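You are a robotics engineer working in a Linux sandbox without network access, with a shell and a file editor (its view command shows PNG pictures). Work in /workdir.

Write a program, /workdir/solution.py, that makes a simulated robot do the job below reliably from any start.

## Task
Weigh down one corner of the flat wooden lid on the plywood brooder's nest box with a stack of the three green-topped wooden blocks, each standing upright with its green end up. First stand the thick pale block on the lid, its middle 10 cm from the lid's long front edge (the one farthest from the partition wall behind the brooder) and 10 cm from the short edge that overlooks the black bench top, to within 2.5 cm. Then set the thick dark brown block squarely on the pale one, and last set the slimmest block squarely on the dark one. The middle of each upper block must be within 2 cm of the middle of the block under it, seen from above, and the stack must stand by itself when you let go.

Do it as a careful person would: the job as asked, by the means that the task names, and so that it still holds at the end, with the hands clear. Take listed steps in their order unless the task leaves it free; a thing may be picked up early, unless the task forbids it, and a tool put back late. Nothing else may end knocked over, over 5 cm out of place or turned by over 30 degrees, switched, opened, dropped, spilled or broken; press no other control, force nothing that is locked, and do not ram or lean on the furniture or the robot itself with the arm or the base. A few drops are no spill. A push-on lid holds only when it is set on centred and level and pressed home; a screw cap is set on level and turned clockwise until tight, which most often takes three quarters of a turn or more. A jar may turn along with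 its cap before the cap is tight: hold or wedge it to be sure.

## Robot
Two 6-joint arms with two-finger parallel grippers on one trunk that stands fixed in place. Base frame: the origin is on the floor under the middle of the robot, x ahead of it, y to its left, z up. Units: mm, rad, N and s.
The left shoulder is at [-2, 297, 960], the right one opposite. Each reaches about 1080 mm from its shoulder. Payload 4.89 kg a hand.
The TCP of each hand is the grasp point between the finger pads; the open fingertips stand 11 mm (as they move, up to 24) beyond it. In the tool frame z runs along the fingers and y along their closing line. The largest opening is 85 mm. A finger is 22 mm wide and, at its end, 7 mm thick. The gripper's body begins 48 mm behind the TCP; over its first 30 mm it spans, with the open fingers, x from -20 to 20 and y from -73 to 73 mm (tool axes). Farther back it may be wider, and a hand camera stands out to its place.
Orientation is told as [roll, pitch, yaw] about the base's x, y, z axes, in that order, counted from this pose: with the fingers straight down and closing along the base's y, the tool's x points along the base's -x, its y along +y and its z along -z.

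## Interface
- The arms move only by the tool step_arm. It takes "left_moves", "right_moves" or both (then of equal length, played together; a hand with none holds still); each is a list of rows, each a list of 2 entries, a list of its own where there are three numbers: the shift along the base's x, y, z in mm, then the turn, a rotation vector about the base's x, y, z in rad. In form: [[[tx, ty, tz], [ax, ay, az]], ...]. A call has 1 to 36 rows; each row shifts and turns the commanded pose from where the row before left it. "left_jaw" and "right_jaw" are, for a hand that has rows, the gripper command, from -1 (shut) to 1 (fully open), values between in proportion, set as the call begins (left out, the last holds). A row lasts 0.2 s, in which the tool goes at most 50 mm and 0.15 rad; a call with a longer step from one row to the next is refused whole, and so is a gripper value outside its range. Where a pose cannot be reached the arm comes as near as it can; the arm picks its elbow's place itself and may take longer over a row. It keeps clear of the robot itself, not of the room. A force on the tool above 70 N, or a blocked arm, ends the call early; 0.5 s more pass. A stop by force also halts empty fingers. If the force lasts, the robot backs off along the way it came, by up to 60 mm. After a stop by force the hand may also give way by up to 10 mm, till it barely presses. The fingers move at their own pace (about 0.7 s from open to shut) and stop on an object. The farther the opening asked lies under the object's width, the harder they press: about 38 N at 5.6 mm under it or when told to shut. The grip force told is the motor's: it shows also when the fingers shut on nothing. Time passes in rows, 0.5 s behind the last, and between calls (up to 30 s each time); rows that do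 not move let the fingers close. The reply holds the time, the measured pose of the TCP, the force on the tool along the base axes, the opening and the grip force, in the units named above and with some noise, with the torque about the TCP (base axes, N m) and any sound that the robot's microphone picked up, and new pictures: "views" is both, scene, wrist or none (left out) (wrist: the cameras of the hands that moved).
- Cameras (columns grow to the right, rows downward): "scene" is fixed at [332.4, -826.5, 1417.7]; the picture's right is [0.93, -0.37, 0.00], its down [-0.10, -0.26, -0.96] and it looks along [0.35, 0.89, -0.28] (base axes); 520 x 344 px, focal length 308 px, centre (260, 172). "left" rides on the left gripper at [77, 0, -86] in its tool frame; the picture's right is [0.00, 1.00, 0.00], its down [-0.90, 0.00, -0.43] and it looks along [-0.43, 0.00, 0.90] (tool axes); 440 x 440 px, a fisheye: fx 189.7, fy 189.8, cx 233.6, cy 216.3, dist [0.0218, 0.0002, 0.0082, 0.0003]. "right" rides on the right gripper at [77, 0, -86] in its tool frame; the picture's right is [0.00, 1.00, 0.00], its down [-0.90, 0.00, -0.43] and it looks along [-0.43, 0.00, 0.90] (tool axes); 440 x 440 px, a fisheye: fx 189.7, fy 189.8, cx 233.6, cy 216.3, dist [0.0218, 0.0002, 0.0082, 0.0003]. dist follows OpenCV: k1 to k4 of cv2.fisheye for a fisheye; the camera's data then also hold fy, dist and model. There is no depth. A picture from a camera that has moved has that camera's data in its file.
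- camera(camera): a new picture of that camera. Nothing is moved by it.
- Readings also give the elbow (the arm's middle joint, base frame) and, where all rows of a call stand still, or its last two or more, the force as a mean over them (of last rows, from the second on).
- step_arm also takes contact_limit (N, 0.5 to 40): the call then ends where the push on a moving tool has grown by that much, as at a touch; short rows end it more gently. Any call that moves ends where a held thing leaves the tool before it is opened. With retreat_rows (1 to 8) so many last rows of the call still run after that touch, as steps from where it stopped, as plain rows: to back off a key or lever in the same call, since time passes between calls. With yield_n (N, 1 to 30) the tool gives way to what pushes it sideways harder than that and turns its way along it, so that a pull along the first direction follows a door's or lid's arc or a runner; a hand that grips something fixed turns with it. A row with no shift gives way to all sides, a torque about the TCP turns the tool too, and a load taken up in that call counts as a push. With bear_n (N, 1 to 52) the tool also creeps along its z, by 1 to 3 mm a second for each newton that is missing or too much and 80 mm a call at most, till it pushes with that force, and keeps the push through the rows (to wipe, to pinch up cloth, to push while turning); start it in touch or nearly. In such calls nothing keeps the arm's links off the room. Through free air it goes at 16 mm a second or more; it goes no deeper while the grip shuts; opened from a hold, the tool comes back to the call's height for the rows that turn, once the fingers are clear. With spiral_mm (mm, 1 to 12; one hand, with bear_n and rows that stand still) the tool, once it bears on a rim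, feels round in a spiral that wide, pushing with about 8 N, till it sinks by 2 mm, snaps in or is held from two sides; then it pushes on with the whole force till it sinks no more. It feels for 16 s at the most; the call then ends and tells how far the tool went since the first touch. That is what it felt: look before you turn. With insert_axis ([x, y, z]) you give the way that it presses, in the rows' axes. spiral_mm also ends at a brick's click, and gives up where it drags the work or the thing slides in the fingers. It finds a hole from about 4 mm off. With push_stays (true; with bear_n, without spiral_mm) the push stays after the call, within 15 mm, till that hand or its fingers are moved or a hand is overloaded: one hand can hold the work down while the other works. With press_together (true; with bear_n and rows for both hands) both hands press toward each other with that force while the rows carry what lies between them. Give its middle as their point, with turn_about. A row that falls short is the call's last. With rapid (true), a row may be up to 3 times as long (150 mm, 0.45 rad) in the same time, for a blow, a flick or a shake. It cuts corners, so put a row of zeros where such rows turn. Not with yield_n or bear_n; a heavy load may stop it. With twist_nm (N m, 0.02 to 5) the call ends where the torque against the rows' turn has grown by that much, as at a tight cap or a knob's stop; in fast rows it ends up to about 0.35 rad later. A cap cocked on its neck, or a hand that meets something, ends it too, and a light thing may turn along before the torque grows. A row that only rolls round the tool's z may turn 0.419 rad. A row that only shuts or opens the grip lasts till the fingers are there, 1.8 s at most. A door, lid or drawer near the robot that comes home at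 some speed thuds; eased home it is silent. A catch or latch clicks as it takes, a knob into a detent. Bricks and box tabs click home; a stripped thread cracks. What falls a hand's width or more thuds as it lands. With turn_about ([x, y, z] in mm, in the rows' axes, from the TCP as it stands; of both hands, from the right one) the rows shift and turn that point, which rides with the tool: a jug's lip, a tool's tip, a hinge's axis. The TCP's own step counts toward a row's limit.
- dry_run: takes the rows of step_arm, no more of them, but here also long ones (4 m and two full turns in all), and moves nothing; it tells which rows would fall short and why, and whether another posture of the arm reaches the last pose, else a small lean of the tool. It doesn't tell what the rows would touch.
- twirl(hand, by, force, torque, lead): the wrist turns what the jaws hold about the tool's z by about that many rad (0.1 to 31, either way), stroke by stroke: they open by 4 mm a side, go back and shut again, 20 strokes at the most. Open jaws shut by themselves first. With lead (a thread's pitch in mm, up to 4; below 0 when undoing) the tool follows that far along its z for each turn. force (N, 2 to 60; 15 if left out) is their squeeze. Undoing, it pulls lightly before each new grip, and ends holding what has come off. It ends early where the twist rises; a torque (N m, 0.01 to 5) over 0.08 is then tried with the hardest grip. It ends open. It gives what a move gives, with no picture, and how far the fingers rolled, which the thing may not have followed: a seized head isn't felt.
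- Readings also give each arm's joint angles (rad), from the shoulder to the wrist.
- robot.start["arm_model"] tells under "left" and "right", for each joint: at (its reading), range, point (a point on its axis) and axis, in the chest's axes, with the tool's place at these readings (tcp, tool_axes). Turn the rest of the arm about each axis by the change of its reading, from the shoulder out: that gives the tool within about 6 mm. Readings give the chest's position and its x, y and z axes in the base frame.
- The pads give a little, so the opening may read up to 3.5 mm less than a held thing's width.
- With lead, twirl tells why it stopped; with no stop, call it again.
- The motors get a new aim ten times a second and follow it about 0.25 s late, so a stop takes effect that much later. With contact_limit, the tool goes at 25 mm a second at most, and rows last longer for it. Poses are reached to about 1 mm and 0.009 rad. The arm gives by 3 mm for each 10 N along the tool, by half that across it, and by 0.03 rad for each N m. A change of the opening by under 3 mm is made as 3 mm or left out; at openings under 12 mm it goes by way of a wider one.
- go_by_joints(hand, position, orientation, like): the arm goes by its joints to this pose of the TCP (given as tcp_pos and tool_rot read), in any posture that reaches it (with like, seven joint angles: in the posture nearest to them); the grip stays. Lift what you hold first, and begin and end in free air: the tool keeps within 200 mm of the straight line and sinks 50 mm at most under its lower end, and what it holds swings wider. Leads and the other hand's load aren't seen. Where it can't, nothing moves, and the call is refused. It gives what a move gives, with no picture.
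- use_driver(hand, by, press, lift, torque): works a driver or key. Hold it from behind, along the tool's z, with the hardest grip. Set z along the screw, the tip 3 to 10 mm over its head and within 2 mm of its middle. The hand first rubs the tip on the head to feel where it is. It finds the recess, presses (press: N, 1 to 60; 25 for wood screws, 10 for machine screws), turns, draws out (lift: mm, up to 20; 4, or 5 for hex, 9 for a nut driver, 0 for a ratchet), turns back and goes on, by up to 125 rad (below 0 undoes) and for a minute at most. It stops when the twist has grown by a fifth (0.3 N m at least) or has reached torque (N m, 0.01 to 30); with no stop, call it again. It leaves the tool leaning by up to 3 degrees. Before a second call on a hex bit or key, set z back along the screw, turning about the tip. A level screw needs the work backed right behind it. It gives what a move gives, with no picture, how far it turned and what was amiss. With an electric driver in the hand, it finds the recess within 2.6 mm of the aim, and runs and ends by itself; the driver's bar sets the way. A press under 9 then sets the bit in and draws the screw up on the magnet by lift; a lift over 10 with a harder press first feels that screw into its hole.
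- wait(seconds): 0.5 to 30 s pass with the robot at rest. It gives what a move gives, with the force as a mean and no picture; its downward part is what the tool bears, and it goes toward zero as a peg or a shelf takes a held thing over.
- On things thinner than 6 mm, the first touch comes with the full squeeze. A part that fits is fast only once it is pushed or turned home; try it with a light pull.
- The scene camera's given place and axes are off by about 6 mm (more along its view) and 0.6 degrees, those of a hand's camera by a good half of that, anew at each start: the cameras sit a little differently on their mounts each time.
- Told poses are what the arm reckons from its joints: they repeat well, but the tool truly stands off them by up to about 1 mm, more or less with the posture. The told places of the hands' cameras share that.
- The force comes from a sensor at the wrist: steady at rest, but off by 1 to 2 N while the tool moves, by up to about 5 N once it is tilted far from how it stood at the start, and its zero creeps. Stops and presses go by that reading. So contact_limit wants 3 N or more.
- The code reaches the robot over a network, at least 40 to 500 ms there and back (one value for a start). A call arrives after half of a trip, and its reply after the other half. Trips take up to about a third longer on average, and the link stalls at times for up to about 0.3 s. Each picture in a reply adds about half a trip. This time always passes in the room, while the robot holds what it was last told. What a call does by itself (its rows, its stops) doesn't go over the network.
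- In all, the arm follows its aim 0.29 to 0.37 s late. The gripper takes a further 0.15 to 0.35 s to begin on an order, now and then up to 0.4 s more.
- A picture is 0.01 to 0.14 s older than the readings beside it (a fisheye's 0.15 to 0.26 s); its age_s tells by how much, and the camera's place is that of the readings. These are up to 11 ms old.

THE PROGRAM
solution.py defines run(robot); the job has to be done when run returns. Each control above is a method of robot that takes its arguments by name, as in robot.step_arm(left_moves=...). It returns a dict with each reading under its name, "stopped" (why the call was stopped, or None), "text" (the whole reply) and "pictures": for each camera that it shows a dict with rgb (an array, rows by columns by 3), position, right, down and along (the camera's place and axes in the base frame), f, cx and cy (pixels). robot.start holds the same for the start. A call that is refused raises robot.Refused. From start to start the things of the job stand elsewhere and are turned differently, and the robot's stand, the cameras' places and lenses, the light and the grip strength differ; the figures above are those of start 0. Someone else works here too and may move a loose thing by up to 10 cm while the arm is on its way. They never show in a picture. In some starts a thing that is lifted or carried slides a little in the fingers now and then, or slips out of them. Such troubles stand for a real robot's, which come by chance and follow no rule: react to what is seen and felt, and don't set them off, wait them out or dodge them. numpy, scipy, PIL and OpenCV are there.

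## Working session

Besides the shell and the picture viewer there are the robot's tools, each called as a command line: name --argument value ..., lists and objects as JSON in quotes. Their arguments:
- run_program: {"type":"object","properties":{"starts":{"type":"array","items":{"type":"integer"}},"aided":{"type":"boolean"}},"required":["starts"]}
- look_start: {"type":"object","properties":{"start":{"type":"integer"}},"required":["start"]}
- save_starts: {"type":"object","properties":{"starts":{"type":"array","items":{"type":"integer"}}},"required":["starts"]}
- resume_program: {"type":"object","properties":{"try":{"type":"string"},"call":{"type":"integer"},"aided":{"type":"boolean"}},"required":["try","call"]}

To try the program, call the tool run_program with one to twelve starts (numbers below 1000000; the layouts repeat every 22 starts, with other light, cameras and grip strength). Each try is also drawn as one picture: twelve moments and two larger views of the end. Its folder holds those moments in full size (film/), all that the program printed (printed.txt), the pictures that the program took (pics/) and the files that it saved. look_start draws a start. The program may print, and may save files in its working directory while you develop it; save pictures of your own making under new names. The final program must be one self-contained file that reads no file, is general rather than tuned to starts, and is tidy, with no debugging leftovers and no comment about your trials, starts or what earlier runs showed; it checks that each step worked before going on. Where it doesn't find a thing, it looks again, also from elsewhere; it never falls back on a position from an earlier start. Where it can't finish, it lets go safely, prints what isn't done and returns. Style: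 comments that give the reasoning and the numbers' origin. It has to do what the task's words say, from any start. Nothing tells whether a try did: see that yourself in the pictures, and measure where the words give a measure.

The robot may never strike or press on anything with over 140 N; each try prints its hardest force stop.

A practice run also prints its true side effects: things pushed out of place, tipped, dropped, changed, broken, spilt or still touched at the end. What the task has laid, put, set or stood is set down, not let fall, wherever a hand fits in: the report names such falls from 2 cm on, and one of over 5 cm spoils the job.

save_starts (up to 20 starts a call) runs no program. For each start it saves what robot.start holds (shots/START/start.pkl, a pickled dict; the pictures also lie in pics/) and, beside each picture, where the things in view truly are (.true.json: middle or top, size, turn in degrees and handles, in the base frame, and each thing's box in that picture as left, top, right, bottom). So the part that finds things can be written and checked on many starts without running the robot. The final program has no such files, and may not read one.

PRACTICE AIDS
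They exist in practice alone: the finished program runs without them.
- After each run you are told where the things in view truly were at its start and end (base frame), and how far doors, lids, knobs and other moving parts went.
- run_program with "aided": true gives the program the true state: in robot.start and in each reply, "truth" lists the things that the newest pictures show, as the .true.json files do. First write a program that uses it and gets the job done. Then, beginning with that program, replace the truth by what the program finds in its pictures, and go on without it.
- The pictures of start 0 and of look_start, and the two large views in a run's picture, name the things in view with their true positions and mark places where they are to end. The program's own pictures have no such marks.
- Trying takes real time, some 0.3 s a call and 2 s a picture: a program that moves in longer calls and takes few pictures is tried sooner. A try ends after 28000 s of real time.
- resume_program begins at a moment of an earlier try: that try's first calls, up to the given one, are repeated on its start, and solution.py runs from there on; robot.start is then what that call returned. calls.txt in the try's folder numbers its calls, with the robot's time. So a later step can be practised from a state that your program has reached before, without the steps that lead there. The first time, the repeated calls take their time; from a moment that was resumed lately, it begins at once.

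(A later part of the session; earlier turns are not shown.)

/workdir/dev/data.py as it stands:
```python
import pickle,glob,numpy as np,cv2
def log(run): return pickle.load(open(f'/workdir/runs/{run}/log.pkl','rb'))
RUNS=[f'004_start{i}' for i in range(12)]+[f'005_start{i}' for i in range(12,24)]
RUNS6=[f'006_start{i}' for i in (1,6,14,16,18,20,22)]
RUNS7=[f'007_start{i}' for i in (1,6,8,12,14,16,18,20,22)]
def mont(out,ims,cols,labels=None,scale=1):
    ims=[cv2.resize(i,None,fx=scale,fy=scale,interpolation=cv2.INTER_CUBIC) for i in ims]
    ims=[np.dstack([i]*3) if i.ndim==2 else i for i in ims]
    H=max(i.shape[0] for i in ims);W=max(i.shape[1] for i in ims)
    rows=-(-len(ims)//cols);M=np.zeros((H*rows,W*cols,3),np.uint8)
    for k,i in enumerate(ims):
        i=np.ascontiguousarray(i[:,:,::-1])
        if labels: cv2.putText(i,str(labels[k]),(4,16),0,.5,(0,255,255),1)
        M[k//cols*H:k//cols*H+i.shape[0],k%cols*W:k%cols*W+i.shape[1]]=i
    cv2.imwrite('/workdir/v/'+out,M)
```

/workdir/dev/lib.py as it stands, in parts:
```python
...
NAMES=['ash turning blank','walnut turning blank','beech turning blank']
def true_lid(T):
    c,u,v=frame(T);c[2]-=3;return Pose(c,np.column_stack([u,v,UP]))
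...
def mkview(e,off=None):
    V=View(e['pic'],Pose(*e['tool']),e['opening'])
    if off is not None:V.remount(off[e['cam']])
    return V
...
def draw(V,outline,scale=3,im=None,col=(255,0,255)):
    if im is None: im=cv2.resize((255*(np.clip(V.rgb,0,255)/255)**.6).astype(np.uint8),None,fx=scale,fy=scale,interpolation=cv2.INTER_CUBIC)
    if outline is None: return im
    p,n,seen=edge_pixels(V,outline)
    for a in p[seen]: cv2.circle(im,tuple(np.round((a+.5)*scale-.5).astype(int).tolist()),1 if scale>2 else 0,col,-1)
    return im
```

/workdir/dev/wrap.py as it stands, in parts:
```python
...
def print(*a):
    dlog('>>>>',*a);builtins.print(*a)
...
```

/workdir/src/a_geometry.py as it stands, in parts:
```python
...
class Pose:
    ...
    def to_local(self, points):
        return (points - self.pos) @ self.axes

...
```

run_program --starts '[1,6,8,12,14,16,18,20,22,5,24,25]' --aided true

```text
start 1: the program ran to its end; ended at 156 s after 78 calls; force stops 0; side effects: none; picture: runs/009_start1/film.png
truly, at the start (base frame, mm): ash turning blank middle [685.0, 154.0, 937.0], turned -128.0 degrees; nest box lid middle [935.0, 444.0, 1211.0], turned -128.0 degrees; walnut turning blank middle [608.0, 56.0, 939.0], turned -128.0 degrees; beech turning blank middle [533.0, -38.0, 935.0], turned -128.0 degrees; brooder door middle [786.0, -77.0, 1242.0], slid to 199.4 (shut 0.0, open 250.0)
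truly, at the end (base frame, mm): ash turning blank middle [774.0, 398.0, 1256.0], turned -129.0 degrees; nest box lid middle [935.0, 444.0, 1211.0], turned -128.0 degrees; walnut turning blank middle [777.0, 397.0, 1362.0], turned -129.0 degrees; beech turning blank middle [781.0, 395.0, 1466.0], turned -130.0 degrees; brooder door bolt middle [714.0, -136.0, 1121.0], slid to 0.0 (shut 0.0, open 22.0); brooder door middle [786.0, -77.0, 1242.0], slid to 199.4 (shut 0.0, open 250.0)
truly, parts that move: brooder door slides from 0 (shut) to 250 (open) mm: 199.4 at the start, 199.4 to 199.4 on the way, 199.4 at the end; brooder door bolt slides from 0 (shut) to 22 (open) mm: 0 at the start, 0 to 0 on the way, 0 at the end; vice jaw slides from 0 (shut) to 100 (open) mm: 96 at the start, 96 to 96 on the way, 96 at the end; vice handle turns from 0 (shut) to 4500 (open) degrees: 4320 at the start, 4320 to 4320 on the way, 4320 at the end
Done: the pale, the dark and the slim block stand stacked on the lid's corner.

start 6: the program ran to its end; ended at 638 s after 236 calls; force stops 0; side effects: walnut turning blank tipped; walnut turning blank on the floor; walnut turning blank was dropped, not set down; picture: runs/009_start6/film.png
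truly, at the start (base frame, mm): ash turning blank middle [672.0, -36.0, 925.0], turned -135.0 degrees; nest box lid middle [954.0, 222.0, 1199.0], turned -135.0 degrees; walnut turning blank middle [583.0, -124.0, 927.0], turned -135.0 degrees; beech turning blank middle [498.0, -209.0, 924.0], turned -135.0 degrees
truly, at the end (base frame, mm): ash turning blank middle [787.0, 192.0, 1245.0], turned -136.0 degrees; nest box lid middle [954.0, 222.0, 1199.0], turned -135.0 degrees; walnut turning blank middle [336.0, -27.0, 28.0], turned 34.0 degrees; beech turning blank middle [498.0, -209.0, 924.0], turned -135.0 degrees; brooder door bolt middle [666.0, -327.0, 1109.0], slid to 0.0 (shut 0.0, open 22.0); brooder door middle [744.0, -277.0, 1230.0], slid to 199.4 (shut 0.0, open 250.0)
truly, parts that move: brooder door slides from 0 (shut) to 250 (open) mm: 199.4 at the start, 199.4 to 199.4 on the way, 199.4 at the end; brooder door bolt slides from 0 (shut) to 22 (open) mm: 0 at the start, 0 to 0 on the way, 0 at the end; vice jaw slides from 0 (shut) to 100 (open) mm: 96 at the start, 96 to 96 on the way, 96 at the end; vice handle turns from 0 (shut) to 4500 (open) degrees: 4320 at the start, 4320 to 4320 on the way, 4320 at the end
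Looking again: the block has slid too far in the fingers.
Looking again: stopped in row 6 (left hand): the held thing left the tool; the commanded pose is now the measured one.
Looking again: not to be seen: the dark block.
Looking again: not to be seen: the dark block.
Looking again: not to be seen: the dark block.
Looking again: not to be seen: the dark block.
Looking again: not to be seen: the dark block.
Looking again: not to be seen: the dark block.
Not done (not to be seen: the dark block). Still to be stacked: dark, slim.

start 8: the program ran to its end; ended at 217 s after 102 calls; force stops 0; side effects: none; picture: runs/009_start8/film.png
truly, at the start (base frame, mm): ash turning blank middle [727.0, -15.0, 929.0], turned -130.0 degrees; nest box lid middle [984.0, 268.0, 1203.0], turned -130.0 degrees; walnut turning blank middle [647.0, -112.0, 931.0], turned -130.0 degrees; beech turning blank middle [570.0, -204.0, 927.0], turned -130.0 degrees
truly, at the end (base frame, mm): ash turning blank middle [821.0, 225.0, 1248.0], turned -130.0 degrees; nest box lid middle [984.0, 268.0, 1203.0], turned -130.0 degrees; walnut turning blank middle [823.0, 223.0, 1354.0], turned -130.0 degrees; beech turning blank middle [825.0, 221.0, 1458.0], turned -131.0 degrees; brooder door bolt middle [748.0, -306.0, 1113.0], slid to 0.0 (shut 0.0, open 22.0); brooder door middle [821.0, -249.0, 1234.0], slid to 199.4 (shut 0.0, open 250.0)
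truly, parts that move: brooder door slides from 0 (shut) to 250 (open) mm: 199.4 at the start, 199.4 to 199.4 on the way, 199.4 at the end; brooder door bolt slides from 0 (shut) to 22 (open) mm: 0 at the start, 0 to 0 on the way, 0 at the end; vice jaw slides from 0 (shut) to 100 (open) mm: 96 at the start, 96 to 96 on the way, 96 at the end; vice handle turns from 0 (shut) to 4500 (open) degrees: 4320 at the start, 4320 to 4320 on the way, 4320 at the end
Looking again: the block has slid too far in the fingers.
Done: the pale, the dark and the slim block stand stacked on the lid's corner.

start 12: the program ran to its end; ended at 174 s after 91 calls; force stops 0; side effects: none; picture: runs/009_start12/film.png
truly, at the start (base frame, mm): ash turning blank middle [710.0, -148.0, 936.0], turned -138.0 degrees; nest box lid middle [1004.0, 98.0, 1210.0], turned -138.0 degrees; walnut turning blank middle [618.0, -232.0, 938.0], turned -138.0 degrees; beech turning blank middle [529.0, -313.0, 934.0], turned -138.0 degrees
truly, at the end (base frame, mm): ash turning blank middle [838.0, 77.0, 1255.0], turned -117.0 degrees; nest box lid middle [1004.0, 98.0, 1210.0], turned -138.0 degrees; walnut turning blank middle [839.0, 76.0, 1361.0], turned -118.0 degrees; beech turning blank middle [840.0, 74.0, 1465.0], turned -119.0 degrees; brooder door bolt middle [692.0, -439.0, 1120.0], slid to 0.0 (shut 0.0, open 22.0); brooder door middle [772.0, -392.0, 1241.0], slid to 199.4 (shut 0.0, open 250.0)
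truly, parts that move: brooder door slides from 0 (shut) to 250 (open) mm: 199.4 at the start, 199.4 to 199.4 on the way, 199.4 at the end; brooder door bolt slides from 0 (shut) to 22 (open) mm: 0 at the start, 0 to 0 on the way, 0 at the end; vice jaw slides from 0 (shut) to 100 (open) mm: 96 at the start, 96 to 96 on the way, 96 at the end; vice handle turns from 0 (shut) to 4500 (open) degrees: 4320 at the start, 4320 to 4320 on the way, 4320 at the end
Looking again: the hand met something on its way down.
Done: the pale, the dark and the slim block stand stacked on the lid's corner.

start 14: the program ran to its end; ended at 652 s after 245 calls; force stops 0; side effects: none; picture: runs/009_start14/film.png
truly, at the start (base frame, mm): ash turning blank middle [703.0, -26.0, 938.0], turned -129.0 degrees; nest box lid middle [956.0, 261.0, 1213.0], turned -129.0 degrees; walnut turning blank middle [624.0, -123.0, 941.0], turned -129.0 degrees; beech turning blank middle [549.0, -217.0, 937.0], turned -129.0 degrees
truly, at the end (base frame, mm): ash turning blank middle [795.0, 216.0, 1258.0], turned -129.0 degrees; nest box lid middle [956.0, 261.0, 1213.0], turned -129.0 degrees; walnut turning blank middle [796.0, 214.0, 1364.0], turned -129.0 degrees; beech turning blank middle [620.0, -266.0, 937.0], turned -128.0 degrees; brooder door bolt middle [728.0, -316.0, 1123.0], slid to 0.0 (shut 0.0, open 22.0); brooder door middle [801.0, -258.0, 1244.0], slid to 199.4 (shut 0.0, open 250.0)
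truly, parts that move: brooder door slides from 0 (shut) to 250 (open) mm: 199.4 at the start, 199.4 to 199.4 on the way, 199.4 at the end; brooder door bolt slides from 0 (shut) to 22 (open) mm: 0 at the start, 0 to 0 on the way, 0 at the end; vice jaw slides from 0 (shut) to 100 (open) mm: 96 at the start, 96 to 96 on the way, 96 at the end; vice handle turns from 0 (shut) to 4500 (open) degrees: 4320 at the start, 4320 to 4320 on the way, 4320 at the end
Looking again: the slim block seems to have been moved.
Looking again: not to be seen: the pale block.
Looking again: not to be seen: the pale block.
Looking again: not to be seen: the pale block.
Looking again: not to be seen: the pale block.
Looking again: not to be seen: the pale block.
Looking again: not to be seen: the pale block.
Looking again: not to be seen: the pale block.
Not done (not to be seen: the pale block). Still to be stacked: slim.

start 16: the program ran to its end; ended at 172 s after 77 calls; force stops 0; side effects: none; picture: runs/009_start16/film.png
truly, at the start (base frame, mm): ash turning blank middle [708.0, -44.0, 935.0], turned -135.0 degrees; nest box lid middle [989.0, 216.0, 1209.0], turned -135.0 degrees; walnut turning blank middle [620.0, -133.0, 937.0], turned -135.0 degrees; beech turning blank middle [535.0, -218.0, 934.0], turned -135.0 degrees
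truly, at the end (base frame, mm): ash turning blank middle [823.0, 186.0, 1255.0], turned -135.0 degrees; nest box lid middle [989.0, 216.0, 1209.0], turned -135.0 degrees; walnut turning blank middle [823.0, 184.0, 1360.0], turned -136.0 degrees; beech turning blank middle [826.0, 181.0, 1465.0], turned -137.0 degrees; brooder door bolt middle [704.0, -336.0, 1119.0], slid to 0.0 (shut 0.0, open 22.0); brooder door middle [781.0, -285.0, 1241.0], slid to 199.4 (shut 0.0, open 250.0)
truly, parts that move: brooder door slides from 0 (shut) to 250 (open) mm: 199.4 at the start, 199.4 to 199.4 on the way, 199.4 at the end; brooder door bolt slides from 0 (shut) to 22 (open) mm: 0 at the start, 0 to 0 on the way, 0 at the end; vice jaw slides from 0 (shut) to 100 (open) mm: 96 at the start, 96 to 96 on the way, 96 at the end; vice handle turns from 0 (shut) to 4500 (open) degrees: 4320 at the start, 4320 to 4320 on the way, 4320 at the end
Done: the pale, the dark and the slim block stand stacked on the lid's corner.

start 18: the program ran to its end; ended at 145 s after 78 calls; force stops 0; side effects: none; picture: runs/009_start18/film.png
truly, at the start (base frame, mm): ash turning blank middle [736.0, 59.0, 928.0], turned -133.0 degrees; nest box lid middle [1007.0, 329.0, 1203.0], turned -133.0 degrees; walnut turning blank middle [651.0, -33.0, 931.0], turned -133.0 degrees; beech turning blank middle [570.0, -121.0, 927.0], turned -133.0 degrees
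truly, at the end (base frame, mm): ash turning blank middle [844.0, 291.0, 1248.0], turned -133.0 degrees; nest box lid middle [1007.0, 329.0, 1203.0], turned -133.0 degrees; walnut turning blank middle [844.0, 290.0, 1353.0], turned -133.0 degrees; beech turning blank middle [844.0, 287.0, 1458.0], turned -134.0 degrees; brooder door bolt middle [742.0, -233.0, 1113.0], slid to 0.0 (shut 0.0, open 22.0); brooder door middle [818.0, -179.0, 1234.0], slid to 199.4 (shut 0.0, open 250.0)
truly, parts that move: brooder door slides from 0 (shut) to 250 (open) mm: 199.4 at the start, 199.4 to 199.4 on the way, 199.4 at the end; brooder door bolt slides from 0 (shut) to 22 (open) mm: 0 at the start, 0 to 0 on the way, 0 at the end; vice jaw slides from 0 (shut) to 100 (open) mm: 96 at the start, 96 to 96 on the way, 96 at the end; vice handle turns from 0 (shut) to 4500 (open) degrees: 4320 at the start, 4320 to 4320 on the way, 4320 at the end
Done: the pale, the dark and the slim block stand stacked on the lid's corner.

start 20: the program ran to its end; ended at 737 s after 248 calls; force stops 0; side effects: beech turning blank tipped; beech turning blank on the floor; picture: runs/009_start20/film.png
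truly, at the start (base frame, mm): ash turning blank middle [693.0, -87.0, 926.0], turned -140.0 degrees; nest box lid middle [998.0, 145.0, 1200.0], turned -140.0 degrees; walnut turning blank middle [597.0, -167.0, 928.0], turned -140.0 degrees; beech turning blank middle [505.0, -244.0, 925.0], turned -140.0 degrees
truly, at the end (base frame, mm): ash turning blank middle [832.0, 131.0, 1246.0], turned -130.0 degrees; nest box lid middle [998.0, 145.0, 1200.0], turned -140.0 degrees; walnut turning blank middle [834.0, 129.0, 1351.0], turned -131.0 degrees; beech turning blank middle [106.0, -740.0, 22.0], turned -8.0 degrees; brooder door bolt middle [662.0, -377.0, 1110.0], slid to 0.0 (shut 0.0, open 22.0); brooder door middle [744.0, -333.0, 1232.0], slid to 199.4 (shut 0.0, open 250.0)
truly, parts that move: brooder door slides from 0 (shut) to 250 (open) mm: 199.4 at the start, 199.4 to 199.4 on the way, 199.4 at the end; brooder door bolt slides from 0 (shut) to 22 (open) mm: 0 at the start, 0 to 0 on the way, 0 at the end; vice jaw slides from 0 (shut) to 100 (open) mm: 96 at the start, 96 to 96 on the way, 96 at the end; vice handle turns from 0 (shut) to 4500 (open) degrees: 4320 at the start, 4320 to 4320 on the way, 4320 at the end
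Looking again: the hand met something on its way down.
Looking again: stopped in row 19 (left hand): the held thing left the tool; the commanded pose is now the measured one.
Looking again: not to be seen: the pale and the slim block.
Looking again: not to be seen: the pale and the slim block.
Looking again: not to be seen: the pale and the slim block.
Looking again: not to be seen: the pale and the slim block.
Looking again: not to be seen: the pale and the slim block.
Looking again: not to be seen: the pale and the slim block.
Not done (not to be seen: the pale and the slim block). Still to be stacked: slim.

start 22: the program ran to its end; ended at 179 s after 77 calls; force stops 0; side effects: none; picture: runs/009_start22/film.png
truly, at the start (base frame, mm): ash turning blank middle [675.0, -117.0, 923.0], turned -141.0 degrees; nest box lid middle [984.0, 110.0, 1197.0], turned -141.0 degrees; walnut turning blank middle [578.0, -195.0, 925.0], turned -141.0 degrees; beech turning blank middle [484.0, -270.0, 922.0], turned -141.0 degrees
truly, at the end (base frame, mm): ash turning blank middle [815.0, 100.0, 1242.0], turned -131.0 degrees; nest box lid middle [984.0, 110.0, 1197.0], turned -141.0 degrees; walnut turning blank middle [815.0, 98.0, 1348.0], turned -131.0 degrees; beech turning blank middle [818.0, 94.0, 1453.0], turned -132.0 degrees; brooder door bolt middle [638.0, -406.0, 1107.0], slid to 0.0 (shut 0.0, open 22.0); brooder door middle [722.0, -364.0, 1228.0], slid to 199.4 (shut 0.0, open 250.0)
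truly, parts that move: brooder door slides from 0 (shut) to 250 (open) mm: 199.4 at the start, 199.4 to 199.4 on the way, 199.4 at the end; brooder door bolt slides from 0 (shut) to 22 (open) mm: 0 at the start, 0 to 0 on the way, 0 at the end; vice jaw slides from 0 (shut) to 100 (open) mm: 96 at the start, 96 to 96 on the way, 96 at the end; vice handle turns from 0 (shut) to 4500 (open) degrees: 4320 at the start, 4320 to 4320 on the way, 4320 at the end
Done: the pale, the dark and the slim block stand stacked on the lid's corner.

start 5: the program ran to its end; ended at 710 s after 245 calls; force stops 0; side effects: none; picture: runs/009_start5/film.png
truly, at the start (base frame, mm): ash turning blank middle [713.0, -124.0, 926.0], turned -141.0 degrees; nest box lid middle [1020.0, 105.0, 1200.0], turned -141.0 degrees; walnut turning blank middle [616.0, -203.0, 928.0], turned -141.0 degrees; beech turning blank middle [523.0, -279.0, 925.0], turned -141.0 degrees
truly, at the end (base frame, mm): ash turning blank middle [852.0, 94.0, 1245.0], turned -121.0 degrees; nest box lid middle [1020.0, 105.0, 1200.0], turned -141.0 degrees; walnut turning blank middle [855.0, 92.0, 1351.0], turned -121.0 degrees; beech turning blank middle [583.0, -277.0, 925.0], turned -143.0 degrees; brooder door bolt middle [678.0, -413.0, 1110.0], slid to 0.0 (shut 0.0, open 22.0); brooder door middle [761.0, -371.0, 1231.0], slid to 199.4 (shut 0.0, open 250.0)
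truly, parts that move: brooder door slides from 0 (shut) to 250 (open) mm: 199.4 at the start, 199.4 to 199.4 on the way, 199.4 at the end; brooder door bolt slides from 0 (shut) to 22 (open) mm: 0 at the start, 0 to 0 on the way, 0 at the end; vice jaw slides from 0 (shut) to 100 (open) mm: 96 at the start, 96 to 96 on the way, 96 at the end; vice handle turns from 0 (shut) to 4500 (open) degrees: 4320 at the start, 4320 to 4320 on the way, 4320 at the end
Looking again: the slim block seems to have been moved.
Looking again: not to be seen: the pale block.
Looking again: not to be seen: the pale block.
Looking again: not to be seen: the pale block.
Looking again: not to be seen: the pale block.
Looking again: not to be seen: the pale block.
Looking again: not to be seen: the pale block.
Looking again: not to be seen: the pale block.
Not done (not to be seen: the pale block). Still to be stacked: slim.

start 24: the program ran to its end; ended at 167 s after 77 calls; force stops 0; side effects: none; picture: runs/009_start24/film.png
truly, at the start (base frame, mm): ash turning blank middle [745.0, 71.0, 924.0], turned -134.0 degrees; nest box lid middle [1022.0, 335.0, 1198.0], turned -134.0 degrees; walnut turning blank middle [659.0, -19.0, 926.0], turned -134.0 degrees; beech turning blank middle [575.0, -106.0, 923.0], turned -134.0 degrees
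truly, at the end (base frame, mm): ash turning blank middle [857.0, 303.0, 1243.0], turned -123.0 degrees; nest box lid middle [1022.0, 335.0, 1198.0], turned -134.0 degrees; walnut turning blank middle [860.0, 301.0, 1349.0], turned -124.0 degrees; beech turning blank middle [863.0, 297.0, 1454.0], turned -125.0 degrees; brooder door bolt middle [746.0, -220.0, 1108.0], slid to 0.0 (shut 0.0, open 22.0); brooder door middle [823.0, -168.0, 1229.0], slid to 199.4 (shut 0.0, open 250.0)
truly, parts that move: brooder door slides from 0 (shut) to 250 (open) mm: 199.4 at the start, 199.4 to 199.4 on the way, 199.4 at the end; brooder door bolt slides from 0 (shut) to 22 (open) mm: 0 at the start, 0 to 0 on the way, 0 at the end; vice jaw slides from 0 (shut) to 100 (open) mm: 96 at the start, 96 to 96 on the way, 96 at the end; vice handle turns from 0 (shut) to 4500 (open) degrees: 4320 at the start, 4320 to 4320 on the way, 4320 at the end
Done: the pale, the dark and the slim block stand stacked on the lid's corner.

start 25: the program ran to its end; ended at 230 s after 111 calls; force stops 0; side effects: none; picture: runs/009_start25/film.png
truly, at the start (base frame, mm): ash turning blank middle [697.0, -44.0, 941.0], turned -136.0 degrees; nest box lid middle [984.0, 210.0, 1215.0], turned -136.0 degrees; walnut turning blank middle [607.0, -131.0, 943.0], turned -136.0 degrees; beech turning blank middle [521.0, -214.0, 939.0], turned -136.0 degrees
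truly, at the end (base frame, mm): ash turning blank middle [818.0, 185.0, 1260.0], turned -136.0 degrees; nest box lid middle [984.0, 210.0, 1215.0], turned -136.0 degrees; walnut turning blank middle [819.0, 184.0, 1366.0], turned -136.0 degrees; beech turning blank middle [821.0, 181.0, 1470.0], turned -136.0 degrees; brooder door bolt middle [687.0, -335.0, 1125.0], slid to 0.0 (shut 0.0, open 22.0); brooder door middle [766.0, -286.0, 1246.0], slid to 199.4 (shut 0.0, open 250.0)
truly, parts that move: brooder door slides from 0 (shut) to 250 (open) mm: 199.4 at the start, 199.4 to 199.4 on the way, 199.4 at the end; brooder door bolt slides from 0 (shut) to 22 (open) mm: 0 at the start, 0 to 0 on the way, 0 at the end; vice jaw slides from 0 (shut) to 100 (open) mm: 96 at the start, 96 to 96 on the way, 96 at the end; vice handle turns from 0 (shut) to 4500 (open) degrees: 4320 at the start, 4320 to 4320 on the way, 4320 at the end
Looking again: the pale block seems to have been moved.
Done: the pale, the dark and the slim block stand stacked on the lid's corner.
```

```bash
cd /workdir; for r in 6 20; do echo == $r; awk '/not to be seen/{exit} {print}' runs/009_start$r/log.txt | grep -v '^  pic' | grep -B14 -A7 '>>>>' | sed -e 's/  */ /g' -e 's/(left hand)//' | cut -c1-135; done; for r in 12 8; do echo == $r; grep -v '^  pic' runs/009_start$r/log.txt | grep -B9 -A5 '>>>> Look'  | sed -e 's/  */ /g' -e 's/(left hand)//'| cut -c1-135; done
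```

```text
== 6
transfer/take/feel l 77.2 [ 268.0 110.0 -233.0] F [1.8, -0.5, 0.6] o 84.9 
 still True 0.79 [ 0.7 0.7 1.8] dark [ 269.4 183.0 -265.7] z[ 0.0 0.0 1.0] err [ 2.7 2.0 -0.0] dyaw -2.2 tilt 0/0
transfer/take/feel l 81.0 [ 269.0 159.0 -260.0] F [1.7, -0.3, 0.1] o 84.9 
transfer/take/set_jaws l 83.3 [ 268.0 159.0 -260.0] F [1.0, 0.4, 0.1] o 69.7 
put/carry/move l 86.5 [ 268.0 159.0 -201.0] F [1.6, -0.5, -2.8] o 69.9 
 find_held 0.1 q0.66 dark [ 268.2 182.4 -267.3] z[ 0.0 0.1 1.0] err [-0.0 2.8 -2.6] dyaw 2.3 tilt 6/0
put/carry/move l 89.1 [ 269.0 159.0 -140.0] F [2.0, -0.5, -3.8] o 69.9 
 find_held 0.2 q0.33 None
put/carry/move l 91.3 [ 269.0 155.0 -144.0] F [2.2, -0.6, -3.7] o 69.9 
 find_held 0.2 q0.43 None
transfer/put/feel l 94.4 [ 269.0 155.0 -185.0] F [1.7, -0.4, -3.0] o 69.9 
transfer/put/feel l 98.2 [ 269.0 155.0 -201.0] row 15 : the force on the tool changed by as muc F [2.0, -0.8, -2.7] o 69.9 
transfer/put/set_jaws l 99.6 [ 269.0 155.0 -201.0] F [1.8, -0.8, 0.1] o 85.1 
transfer/put/move l 101.6 [ 269.0 105.0 -178.0] F [2.1, -0.9, -0.2] o 85.1 
>>>> Looking again: the block has slid too far in the fingers.
stack/let_go/feel l 104.7 [ 269.0 55.0 -154.0] F [1.7, -1.2, -0.8] o 85.1 
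stack/let_go/feel l 108.1 [269.0 55.0 -95.0] F [1.8, -0.9, -0.3] o 85.1 
<genexpr>/travel/move l 110.4 [391.0 104.0 -87.0] F [1.9, -0.1, -0.5] o 85.1 
 locate 0.1 q0.79 slim [ 388.4 181.1 -270.2] z[ 0.0 0.0 1.0] err [ 1.4 -0.6 -1.5] dyaw 0.4 tilt 0/0
<genexpr>/travel/move l 113.0 [269.0 108.0 -86.0] F [1.6, -0.7, -0.2] o 85.1 
 locate 0.1 q0.92 dark [ 269.7 182.6 -267.4] z[ 0.0 0.0 1.0] err [ 1.5 1.6 -1.7] dyaw -1.0 tilt 0/0
<genexpr>/travel/move l 117.5 [-101.0 27.0 230.0] F [1.5, -0.4, -0.6] o 85.1 
 locate 0.1 q0.44 None
<genexpr>/travel/move l 120.4 [-99.0 93.0 246.0] F [1.2, -0.2, -0.1] o 85.1 
 locate 0.4 q0.94 pale [-99.0 101.5 49.4] z[ 0.0 0.0 1.0] err [ 1.4 1.8 -2.9] dyaw -0.0 tilt 0/0
<genexpr>/travel/move l 125.1 [267.0 110.0 -86.0] F [1.7, -0.4, -0.7] o 85.1 
 locate 0.1 q0.89 dark [ 270.0 183.0 -267.6] z[ 0.0 0.0 1.0] err [ 1.8 2.0 -1.9] dyaw -0.7 tilt 0/0
 plan 0.2 ('left', 'tilt', 60, array([-24.0, 0.0, -47.0]), array([-99.0, 101.5, 154.9]), array([ 0.0, 0.0, 1.0]))
take/travel/move l 127.8 [ 268.0 111.0 -173.0] F [2.1, -0.8, -0.1] o 85.1 
transfer/take/feel l 131.1 [ 268.0 112.0 -233.0] F [1.7, -0.7, 0.3] o 85.1 
 still True 0.8 [-0.0 -0.1 1.6] dark [ 270.0 182.8 -266.0] z[ 0.0 0.0 1.0] err [ 1.8 1.8 -0.3] dyaw -1.3 tilt 0/0
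transfer/take/feel l 134.7 [ 270.0 159.0 -261.0] F [1.2, -0.3, -0.1] o 85.1 
transfer/take/set_jaws l 137.0 [ 270.0 159.0 -260.0] F [1.1, 0.2, 0.1] o 69.7 
put/carry/move l 139.3 [ 270.0 159.0 -202.0] F [1.3, 0.0, -3.7] o 69.7 
 find_held 0.1 q0.60 None
put/carry/move l 141.7 [ 270.0 159.0 -117.0] row 6 : the held thing left the tool; the comman F [1.3, -0.4, -0.4] o 18.9 ['heard']
>>>> Looking again: stopped in row 6 : the held thing left the tool; the commanded pose is now the measured one.
stack/let_go/set_jaws l 142.7 [ 270.0 159.0 -117.0] F [1.2, -0.1, -0.2] o 0.0 
stack/let_go/feel l 146.2 [270.0 159.0 -57.0] F [1.9, -0.6, -0.4] o 0.0 
stack/let_go/set_jaws l 148.0 [270.0 159.0 -57.0] F [1.7, -0.2, -0.6] o 84.9 
<genexpr>/travel/move l 150.3 [389.0 106.0 -89.0] F [2.3, -0.1, -0.7] o 84.9 
 locate 0.1 q0.76 slim [ 388.6 181.2 -270.6] z[ 0.0 0.0 1.0] err [ 1.6 -0.4 -1.9] dyaw -0.3 tilt 0/0
<genexpr>/travel/move l 152.9 [268.0 109.0 -87.0] F [1.7, -1.1, -0.4] o 84.9 
 locate 0.2 q0.39 None
== 20
survey/travel/move r 14.0 [ 600.0 199.0 160.0] F [0.6, -0.9, 0.1] o 85.0 
survey/travel/move l 17.0 [ 220.0 20.0 80.0] F [0.1, -1.0, 1.6] o 85.0 
 mount 0.58 [ 5.8 3.5 -8.1]
 mount 0.53 [-2.5 1.6 -0.9]
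 lid 0.99 (array([-101.0, 101.7, 1.8]), array([ 0.0, 0.0, -0.6]))
search/travel/move l 19.5 [ 221.0 21.0 81.0] F [0.1, -0.6, 1.1] o 85.0 
 find_standing 0.1 q1.00 pale [ 273.2 185.0 -268.7] z[ 0.0 0.0 1.0] err [ 127.8 4.2 1.1] dyaw -1.2 tilt 0/0
 find_standing 0.1 q1.00 dark [ 148.5 176.8 -265.5] z[ 0.0 0.0 1.0] err [-121.9 -4.9 2.4] dyaw -0.8 tilt 0/0
 find_standing 0.0 q1.00 slim [ 391.3 180.6 -269.1] z[ 0.0 0.0 1.0] err [ 1.0 -2.2 1.7] dyaw -1.0 tilt 0/0
<genexpr>/travel/move l 22.2 [147.0 102.0 -88.0] F [-0.9, -1.2, 1.9] o 85.0 
 locate 0.2 q0.97 pale [ 145.6 183.2 -270.3] z[ 0.0 0.0 1.0] err [ 0.3 2.3 -0.5] dyaw -0.5 tilt 0/0
 plan 0.3 ('left', 'tilt', 60, array([-25.0, 0.0, -47.0]), array([-100.0, 100.0, 51.5]), array([ 0.0, 0.0, 1.0]))
take/travel/move l 24.6 [ 146.0 111.0 -178.0] F [-0.9, -1.5, 2.3] o 85.0 
transfer/take/feel l 26.9 [ 146.0 111.0 -203.0] row 8 : the force on the tool changed by as much F [-1.0, -1.9, 3.5] o 85.0 
>>>> Looking again: the hand met something on its way down.
stack/let_go/feel l 29.7 [ 147.0 63.0 -176.0] F [-0.3, -1.3, 2.6] o 85.0 
stack/let_go/feel l 33.0 [ 147.0 63.0 -116.0] F [-0.6, -1.6, 1.4] o 85.0 
<genexpr>/travel/move l 35.7 [391.0 106.0 -88.0] F [-1.0, -1.0, 2.4] o 85.0 
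 locate 0.1 q0.89 slim [ 390.4 183.9 -271.7] z[ 0.0 0.0 1.0] err [ 0.1 1.1 -0.9] dyaw -0.2 tilt 0/0
<genexpr>/travel/move l 37.8 [272.0 111.0 -85.0] F [-0.9, -1.0, 2.4] o 85.0 
 locate 0.2 q0.83 dark [ 269.3 184.0 -267.7] z[ 0.0 0.0 1.0] err [-1.1 2.3 0.1] dyaw -1.3 tilt 0/0
<genexpr>/travel/move l 40.2 [146.0 109.0 -88.0] F [-0.2, -2.7, 2.7] o 85.0 
--
transfer/put/move l 153.2 [-88.0 32.0 191.0] F [-0.8, -1.3, 2.1] o 85.0 
<genexpr>/travel/move l 155.2 [-88.0 30.0 337.0] F [0.2, -1.2, 1.6] o 85.0 
 locate 0.1 q0.97 dark [-100.7 106.7 154.0] z[ 0.0 0.0 1.0] err [-0.0 3.2 -1.2] dyaw -0.2 tilt 0/0
<genexpr>/travel/move l 160.2 [391.0 109.0 -90.0] F [-0.5, -2.1, 2.9] o 85.0 
 locate 0.2 q0.85 slim [ 391.5 182.4 -270.9] z[ 0.0 0.0 1.0] err [ 1.2 -0.4 -0.1] dyaw -0.1 tilt 0/0
 plan 0.3 ('left', 'tilt', 60, array([-16.0, 0.0, -47.0]), array([-100.7, 106.7, 258.5]), array([ 0.0, 0.0, 1.0]))
take/travel/move l 162.6 [ 392.0 119.0 -181.0] F [-0.2, -1.4, 2.1] o 84.7 
transfer/take/feel l 165.7 [ 392.0 119.0 -240.0] F [-0.4, -1.3, 2.1] o 85.0 
 still True 0.82 [-0.8 2.0 0.0] slim [ 390.7 184.4 -270.9] z[ 0.0 0.0 1.0] err [ 0.4 1.6 -0.1] dyaw -0.3 tilt 0/0
transfer/take/feel l 168.8 [ 391.0 167.0 -267.0] F [-0.7, -0.9, 2.2] o 85.0 
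transfer/take/set_jaws l 170.9 [ 391.0 167.0 -267.0] F [-0.7, -0.8, 1.7] o 53.9 
put/carry/move l 173.0 [ 391.0 167.0 -208.0] F [-0.2, -0.9, 0.1] o 53.9 
 find_held 0.0 q0.95 slim [ 390.7 183.4 -211.6] z[-0.0 0.0 1.0] err [-0.2 -0.2 -0.7] dyaw -0.0 tilt 1/0
put/carry/move l 177.5 [ 391.0 167.0 129.0] row 19 : the held thing left the tool; the comma F [0.0, -1.3, 1.2] o 14.0 ['heard']
>>>> Looking again: stopped in row 19 : the held thing left the tool; the commanded pose is now the measured one.
stack/let_go/set_jaws l 178.4 [ 391.0 167.0 129.0] F [-0.2, -1.4, 1.5] o 0.0 ['heard']
stack/let_go/feel l 181.7 [ 391.0 167.0 189.0] F [-0.3, -1.4, 2.0] o 0.0 
stack/let_go/set_jaws l 183.6 [ 391.0 167.0 189.0] F [-0.3, -1.2, 2.5] o 85.0 
<genexpr>/travel/move l 186.4 [392.0 107.0 -90.0] F [-0.4, -1.0, 2.2] o 85.0 
 locate 0.1 q0.51 None
<genexpr>/travel/move l 188.8 [392.0 174.0 -75.0] F [-0.3, -0.8, 2.3] o 85.0 
 locate 0.3 q0.41 None
== 12
search/travel/move l 20.5 [ 220.0 20.0 80.0] F [-0.5, -1.0, -0.8] o 85.1 
 find_standing 0.3 q1.00 pale [ 273.1 181.8 -268.9] z[ 0.0 0.0 1.0] err [127.5 1.0 -1.4] dyaw 0.9 tilt 0/0
 find_standing 0.1 q1.00 dark [ 148.7 173.0 -265.6] z[ 0.0 0.0 1.0] err [-121.5 -7.7 -0.1] dyaw 0.4 tilt 0/0
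 find_standing 0.1 q0.99 slim [ 391.7 177.5 -269.2] z[ 0.0 0.0 1.0] err [ 1.1 -2.8 0.2] dyaw -0.5 tilt 0/0
<genexpr>/travel/move l 23.5 [148.0 98.0 -87.0] F [-1.1, -1.2, -1.2] o 85.1 
 locate 0.2 q0.97 pale [ 146.6 182.2 -269.8] z[ 0.0 0.0 1.0] err [ 0.9 1.4 -2.3] dyaw 0.5 tilt 0/0
 plan 0.3 ('left', 'tilt', 60, array([-25.0, 0.0, -47.0]), array([-100.0, 100.0, 51.5]), array([ 0.0, 0.0, 1.0]))
take/travel/move l 26.2 [ 147.0 110.0 -177.0] F [-1.0, -0.8, -1.7] o 85.1 
transfer/take/feel l 28.4 [ 147.0 110.0 -202.0] row 8 : the force on the tool changed by as much F [-0.9, -1.6, 0.4] o 85.1 
>>>> Looking again: the hand met something on its way down.
stack/let_go/feel l 31.6 [ 147.0 62.0 -174.0] F [-1.4, -1.3, -2.0] o 85.1 
stack/let_go/feel l 35.0 [ 147.0 62.0 -114.0] F [-1.2, -1.8, -1.6] o 85.1 
<genexpr>/travel/move l 37.9 [391.0 103.0 -88.0] F [-1.1, -1.2, -1.8] o 85.1 
 locate 0.2 q0.86 slim [ 391.6 180.6 -270.8] z[ 0.0 0.0 1.0] err [ 1.0 0.3 -1.3] dyaw 1.1 tilt 0/0
<genexpr>/travel/move l 40.2 [273.0 108.0 -85.0] F [-0.9, -1.3, -1.7] o 85.1 
== 8
 find_held 0.1 q0.66 dark [ 270.8 181.4 -269.3] z[ 0.0 0.3 1.0] err [-0.4 7.1 -5.8] dyaw 1.3 tilt 15/0
put/carry/move l 89.6 [ 270.0 160.0 -142.0] F [-2.4, -1.4, -2.2] o 69.5 
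 find_held 0.1 q0.43 None
put/carry/move l 92.2 [ 271.0 151.0 -148.0] F [-3.5, -2.0, -1.1] o 69.5 
 find_held 0.1 q0.45 None
transfer/put/feel l 95.5 [ 270.0 150.0 -191.0] F [-2.8, -1.8, -2.2] o 69.5 
transfer/put/feel l 98.8 [ 269.0 151.0 -203.0] row 13 : the force on the tool changed by as muc F [-2.6, -2.5, -1.3] o 69.5 
transfer/put/set_jaws l 100.6 [ 269.0 150.0 -203.0] F [-3.1, -2.2, 0.8] o 85.1 
transfer/put/move l 102.6 [ 270.0 99.0 -186.0] F [-2.8, -1.8, 0.6] o 85.1 
>>>> Looking again: the block has slid too far in the fingers.
stack/let_go/feel l 105.8 [ 271.0 46.0 -169.0] F [-2.3, -2.3, 1.4] o 85.1 
stack/let_go/feel l 109.4 [ 271.0 46.0 -108.0] F [-2.6, -2.0, 1.3] o 85.1 
<genexpr>/travel/move l 111.8 [391.0 105.0 -88.0] F [-2.1, -1.2, 1.0] o 85.1 
 locate 0.1 q0.85 slim [ 390.8 182.5 -270.7] z[ 0.0 0.0 1.0] err [-1.1 -0.2 -1.2] dyaw 0.7 tilt 0/0
<genexpr>/travel/move l 114.7 [271.0 109.0 -87.0] F [-2.8, -1.6, 1.5] o 85.1 
```

```bash
cd /workdir; cat > dev/show.sh <<'E'
#!/bin/bash
# show.sh run pattern before after [max]
grep -v '^  pic' /workdir/runs/$1/log.txt | grep -m ${5:-9} -B$3 -A$4 "$2" | sed -e 's/  */ /g' -e 's/(left hand)//' -e 's/\.0\b//g' -e 's/z\[ 0 0 1\] //' -e 's/^[a-z_<>]*\///' | cut -c1-125
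E
chmod +x dev/show.sh; for r in 12 20 14 5 25; do echo == $r; dev/show.sh 009_start$r '>>>> Look' 2 22 1 | grep -e '^ ' -e '>>>'; done; cd dev; python3 - <<'E'
from lib import *
L=log('009_start6');TL=true_lid(L[0]['truth']);ims=[];lab=[]
for i,e in enumerate(L[:30]):
    if i>13:
        t=e['truth'][NAMES[1]];print(i,e['tag'],TL.to_local(np.array(t['centre'])),t['tilt'],TL.to_local(e['tool'][0]))
        if e['tag']=='check_load' or i==26: ims.append(draw(mkview(e),None,1));lab.append(i)
mont('a.png',ims,3,lab)
E
```

```text
== 12
>>>> Looking again: the hand met something on its way down.
 locate 0.2 q0.86 slim [ 391.6 180.6 -270.8] err [ 1 0.3 -1.3] dyaw 1.1 tilt 0/0
 locate 0.1 q0.89 dark [ 271.1 181.6 -267.9] err [ 0.9 1 -2.4] dyaw 0.7 tilt 0/0
 locate 0.1 q0.56 None
 locate 0.4 q0.74 pale [ 106.8 142.6 -270.2] err [-0.2 -0.4 -2.7] dyaw 1.5 tilt 0/0
 locate 0.1 q0.94 pale [ 107.2 143.5 -269.6] err [ 0.2 0.5 -2.1] dyaw -0.3 tilt 0/0
 plan 0.2 ('left', 'tilt', 60, array([-25, 0, -47]), array([-100, 100, 51.5]), array([ 0, 0, 1]))
 still True 0.73 [ 0.2 1.3 1.8] pale [ 107.4 144.8 -267.8] err [ 0.4 1.8 -0.3] dyaw -1.6 tilt 0/0
 find_held 0 q0.96 pale [ 107.6 143.7 -208.9] err [-0.1 -0 -0.4] dyaw -0.2 tilt 2/0
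 find_held 0 q0.87 pale [ 108.2 143.8 110.5] err [ 0.6 0.1 -0.1] dyaw -0.2 tilt 1/0
== 20
>>>> Looking again: the hand met something on its way down.
 locate 0.1 q0.89 slim [ 390.4 183.9 -271.7] err [ 0.1 1.1 -0.9] dyaw -0.2 tilt 0/0
 locate 0.2 q0.83 dark [ 269.3 184 -267.7] err [-1.1 2.3 0.1] dyaw -1.3 tilt 0/0
 locate 0.1 q0.49 None
 locate 0.4 q0.73 pale [ 94.4 146.8 -271.2] err [-1.1 1.4 -1.4] dyaw 0.1 tilt 0/0
 locate 0.1 q0.93 pale [ 95.6 147.4 -270.5] err [ 0.1 1.9 -0.7] dyaw -0.4 tilt 0/0
 plan 0.3 ('left', 'tilt', 20, array([ -6, 0, -17]), array([ 150, 180, -268.5]), array([ 0, 0, 1]))
 still True 0.91 [-0.8 -1.4 1.6] pale [ 94.8 145.9 -268.9] err [-0.8 0.5 1] dyaw -0.5 tilt 0/0
 find_held 0.1 q0.84 pale [ 95.8 147.6 -209.1] z[ 0 -0 1] err [ 0.4 0.7 0.8] dyaw -0.4 tilt 0/0
 find_held 0.1 q0.76 pale [ 150.2 179.7 -208.2] err [ 0.5 -0.2 1.6] dyaw -0.5 tilt 0/0
== 14
 still False 0.43 [ 5.5 13.2 -0.1] slim [ 396.6 194 -270.9] err [ 11.6 -72.7 -3.3] dyaw 0.2 tilt 0/0
>>>> Looking again: the slim block seems to have been moved.
 locate 0.1 q0.31 None
 locate 0.3 q0.34 None
 locate 0.1 q0.86 dark [-100.1 105.3 155.4] err [-0.8 2.7 -4] dyaw 0.8 tilt 0/0
 locate 0.2 q0.30 None
 locate 0.4 q0.59 None
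 find_standing 0 q0.44 None
 find_standing 0 q0.82 slim [ 385 263.3 -269.1] err [ 0.1 -3.4 -1.5] dyaw 0.3 tilt 0/0
 find_standing 0 q0.82 None
 find_standing 0 q0.82 None
 find_fallen 3.5 q0.27 None
== 5
 still False 0.42 [ 7.5 10.6 -0.8] slim [ 398.7 191.5 -270.9] err [ 55.4 -25.5 -2.9] dyaw 0.7 tilt 0/0
>>>> Looking again: the slim block seems to have been moved.
 locate 0.1 q0.47 None
 locate 0.3 q0.77 slim [ 343 217.8 -271.3] err [-0.3 0.8 -3.3] dyaw -0.2 tilt 0/0
 locate 0.2 q0.97 dark [-100.8 105.7 155.6] err [ 0 2.2 -2.4] dyaw -1 tilt 0/0
 locate 0.2 q0.60 None
 locate 0.5 q0.53 None
 find_standing 0 q0.53 None
 find_standing 0 q0.53 None
 find_standing 0 q0.53 None
 find_fallen 4.6 q0.42 None
 find_standing 0 q0.42 None
== 25
 still False 0.42 [ 12.3 0.7 4.4] pale [ 159.2 181.8 -264.7] err [-32.5 -33.9 3.6] dyaw -5.2 tilt 0/0
>>>> Looking again: the pale block seems to have been moved.
 locate 0.1 q0.95 slim [ 391.5 180 -270.2] err [ 0.6 0.4 0] dyaw 0.7 tilt 0/0
 locate 0.1 q0.86 dark [ 271.4 179.7 -266.5] err [-0 -0.4 -0.3] dyaw 0.4 tilt 0/0
 locate 0.2 q0.83 pale [ 193.5 217.9 -269.4] err [ 1.8 2.2 -1.2] dyaw 0.6 tilt 0/0
 locate 0.1 q0.90 pale [ 192.6 217.1 -269.4] err [ 0.9 1.4 -1.2] dyaw 0.3 tilt 0/0
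 plan 0.4 ('right', 'tilt', 0, array([ 0, 0, -23]), array([ 150, 180, -268.5]), array([ 0, 0, 1]))
 still True 0.55 [ 3.2 -0.8 4.7] pale [ 195.8 216.3 -264.7] err [ 4.1 0.6 3.5] dyaw -0.2 tilt 0/0
 find_held 0.3 q0.46 None
 find_held 0.3 q0.60 None
14 inspect [ 269.4  179.3 -266.0] 0 [275.7 105.5 -84.4]
15 take [ 269.4  179.3 -266.0] 0 [ 269.9  108.6 -233.0]
16 check_load [ 270.9  177.9 -265.0] 0 [ 270.8  157.7 -201.2]
17 check_load [ 271.6  177.2 -204.0] 0 [ 271.4  157.4 -140.6]
18 check_load [ 270.9  179.3 -206.0] 5 [ 271.1  153.6 -144.1]
19 inspect [ 270.9  179.3 -266.0] 0 [392.7 101.3 -87.3]
20 inspect [ 270.9  179.3 -266.0] 0 [270.6 106.2 -86.4]
21 inspect [ 270.9  179.3 -266.0] 0 [-99.3  28.3 230.2]
22 inspect [ 270.9  179.3 -266.0] 0 [-97.2  94.9 245.4]
23 inspect [ 270.9  179.3 -266.0] 0 [269.4 108.3 -86.4]
24 take [ 270.9  179.3 -266.0] 0 [ 270.4  110.1 -233.6]
25 check_load [ 271.6  180.0 -207.0] 0 [ 272.4  157.1 -201.9]
26 inspect [  374.8   -64.2 -1165.0] 90 [391.1 103.6 -88.8]
27 inspect [  374.8   -64.2 -1165.0] 90 [270.3 107.4 -87.0]
28 inspect [  374.8   -64.2 -1165.0] 90 [272.8 174.0 -72.3]
29 inspect [  374.8   -64.2 -1165.0] 90 [-98.8  28.6 230.3]
```

View /workdir/v/a.png

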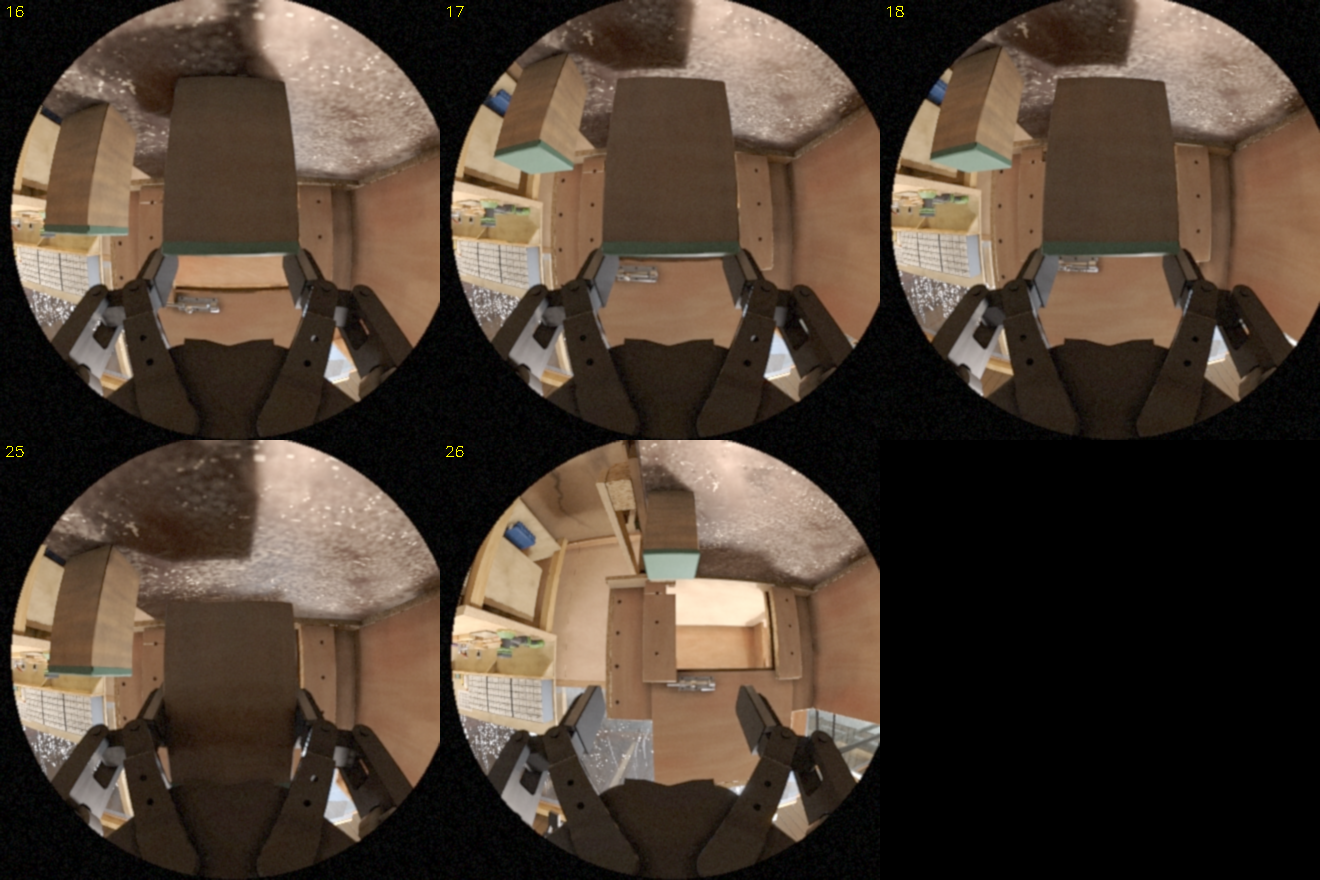

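```bash
cd /workdir; for f in runs/00[5-7]*/log.txt runs/004_start[16]/printed.txt; do if grep -q LOST $f; then echo "== $f"; grep -e 'REL' -e '^carry.*held thing' -e '^lift.*held thing' $f | grep -B3 LOST | grep -v '^--' | awk 'NR%4!=3' | sed -e 's/  */ /g' -e 's/(left hand).*one//' | cut -c1-110; fi; done; python3 -c "import mujoco" ; pip list 2>/dev/null | head -30
```

```text
== runs/005_start14/log.txt
 REL held1 wal [ 0. 20. -34.] loc [ 270. 178. -226.] -128.0 0
carry left t 54.8 err [ 0.6 0.6 -179.1] stopped in row 7 '}
 REL LOST wal [-121. -75. -239.] loc [ 147. 84. -285.] -85.0 90
== runs/005_start16/log.txt
 REL held1 wal [ -1. 20. -33.] loc [ 269. 179. -227.] -135.0 1
carry left t 65.7 err [-2.000e-01 3.000e-01 -2.323e+02] stopped in row 5 '}
 REL LOST wal [ -11. 4. -167.] loc [ 259. 163. -266.] -136.0 0
== runs/005_start18/log.txt
 REL held0 wal [ 0. 21. -33.] loc [ 270. 180. -265.] -133.0 0
carry left t 49.5 err [ 0.1 -0.1 0. ] stopped in row 2 '}
 REL LOST wal [ -1. 17. -74.] loc [ 269. 176. -266.] -133.0 0
== runs/005_start20/log.txt
 REL held1 bee [ -0. 3. -63.] loc [ 390. 170. -266.] -141.0 8
carry left t 80.3 err [-0.1 0.3 0.3] stopped in row 14 '}
 REL LOST bee [ -3. 158. -385.] loc [ 387. 326. -259.] -138.0 161
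== runs/005_start22/log.txt
 REL held1 bee [ -0. 12. -26.] loc [ 390. 179. -229.] -142.0 1
carry left t 114.8 err [-0.1 -0.1 0.6] stopped in row 14 '}
 REL LOST bee [ -2. 8. -396.] loc [ 388. 175. -269.] -138.0 0
== runs/006_start14/log.txt
 REL held0 ash [ -0. 20. -28.] loc [ 145. 180. -268.] -129.0 0
carry left t 22.9 err [-0.2 0.1 0.5] stopped in row 7 '}
 REL LOST ash [ 1. 15. -69.] loc [ 145. 174. -268.] -128.0 0
 REL held1 bee [ 1. 11. -27.] loc [ 391. 178. -228.] -129.0 0
carry left t 119.0 err [ -0.3 0.3 -166.3] stopped in row 14 '}
 REL LOST bee [-145. 104. -252.] loc [ 244. 271. -292.] 96.0 90
== runs/006_start16/log.txt
 REL held2 ash [ -0. 19. -56.] loc [143. 179. 73.] -134.0 0
carry left t 42.2 err [-0.2 0.4 -0.1] stopped in row 15 '}
 REL LOST ash [ 117. -80. -1268.] loc [ 1.470e+02 -1.000e+00 -1.164e+03] -63.0 90
== runs/006_start20/log.txt
 REL held1 bee [ 0. 12. -26.] loc [ 390. 180. -229.] -140.0 0
carry left t 96.3 err [ 0.2 -0.5 -115.1] stopped in row 18 '}
 REL LOST bee [ -0. 13. -280.] loc [ 390. 180. -269.] -139.0 0
== runs/007_start1/log.txt
 REL held1 bee [ 0. 15. -3.] loc [ 390. 179. -228.] -128.0 0
carry left t 110.3 err [ 0.3 -0.1 -59.5] stopped in row 24 '}
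 REL LOST bee [ 0. 15. -336.] loc [ 390. 179. -269.] -126.0 0
== runs/007_start12/log.txt
 REL held1 wal [ 0. 23. -6.] loc [ 269. 180. -225.] -138.0 0
carry left t 63.8 err [ 0.7 0.3 -256.4] stopped in row 10 '}
 REL LOST wal [ 113. 44. -161.] loc [ 382. 201. -284.] 137.0 90
== runs/007_start8/log.txt
 REL held1 bee [ 0. 16. -4.] loc [ 390. 180. -229.] -130.0 0
carry left t 116.7 err [ 4.000e-01 -2.000e-01 -2.958e+02] stopped in row 7 '}
 REL LOST bee [ 1. 20. -99.] loc [ 391. 185. -269.] -128.0 0
== runs/004_start1/printed.txt
 REL held0 wal [ -0. 21. -34.] loc [ 270. 180. -265.] -128.0 0
carry left t 55.5 err [-0.1 -0.4 -0.3] stopped in row 2 '}
 REL LOST wal [ -2. 16. -73.] loc [ 268. 175. -265.] -127.0 0
== runs/004_start6/printed.txt
 REL held1 ash [ -1. 21. -31.] loc [ 143. 180. -228.] -135.0 1
carry left t 25.3 err [ 2.000e-01 1.000e-01 -2.097e+02] stopped in row 5 '}
 REL LOST ash [ 14. -24. -186.] loc [ 158. 135. -268.] -124.0 0
```

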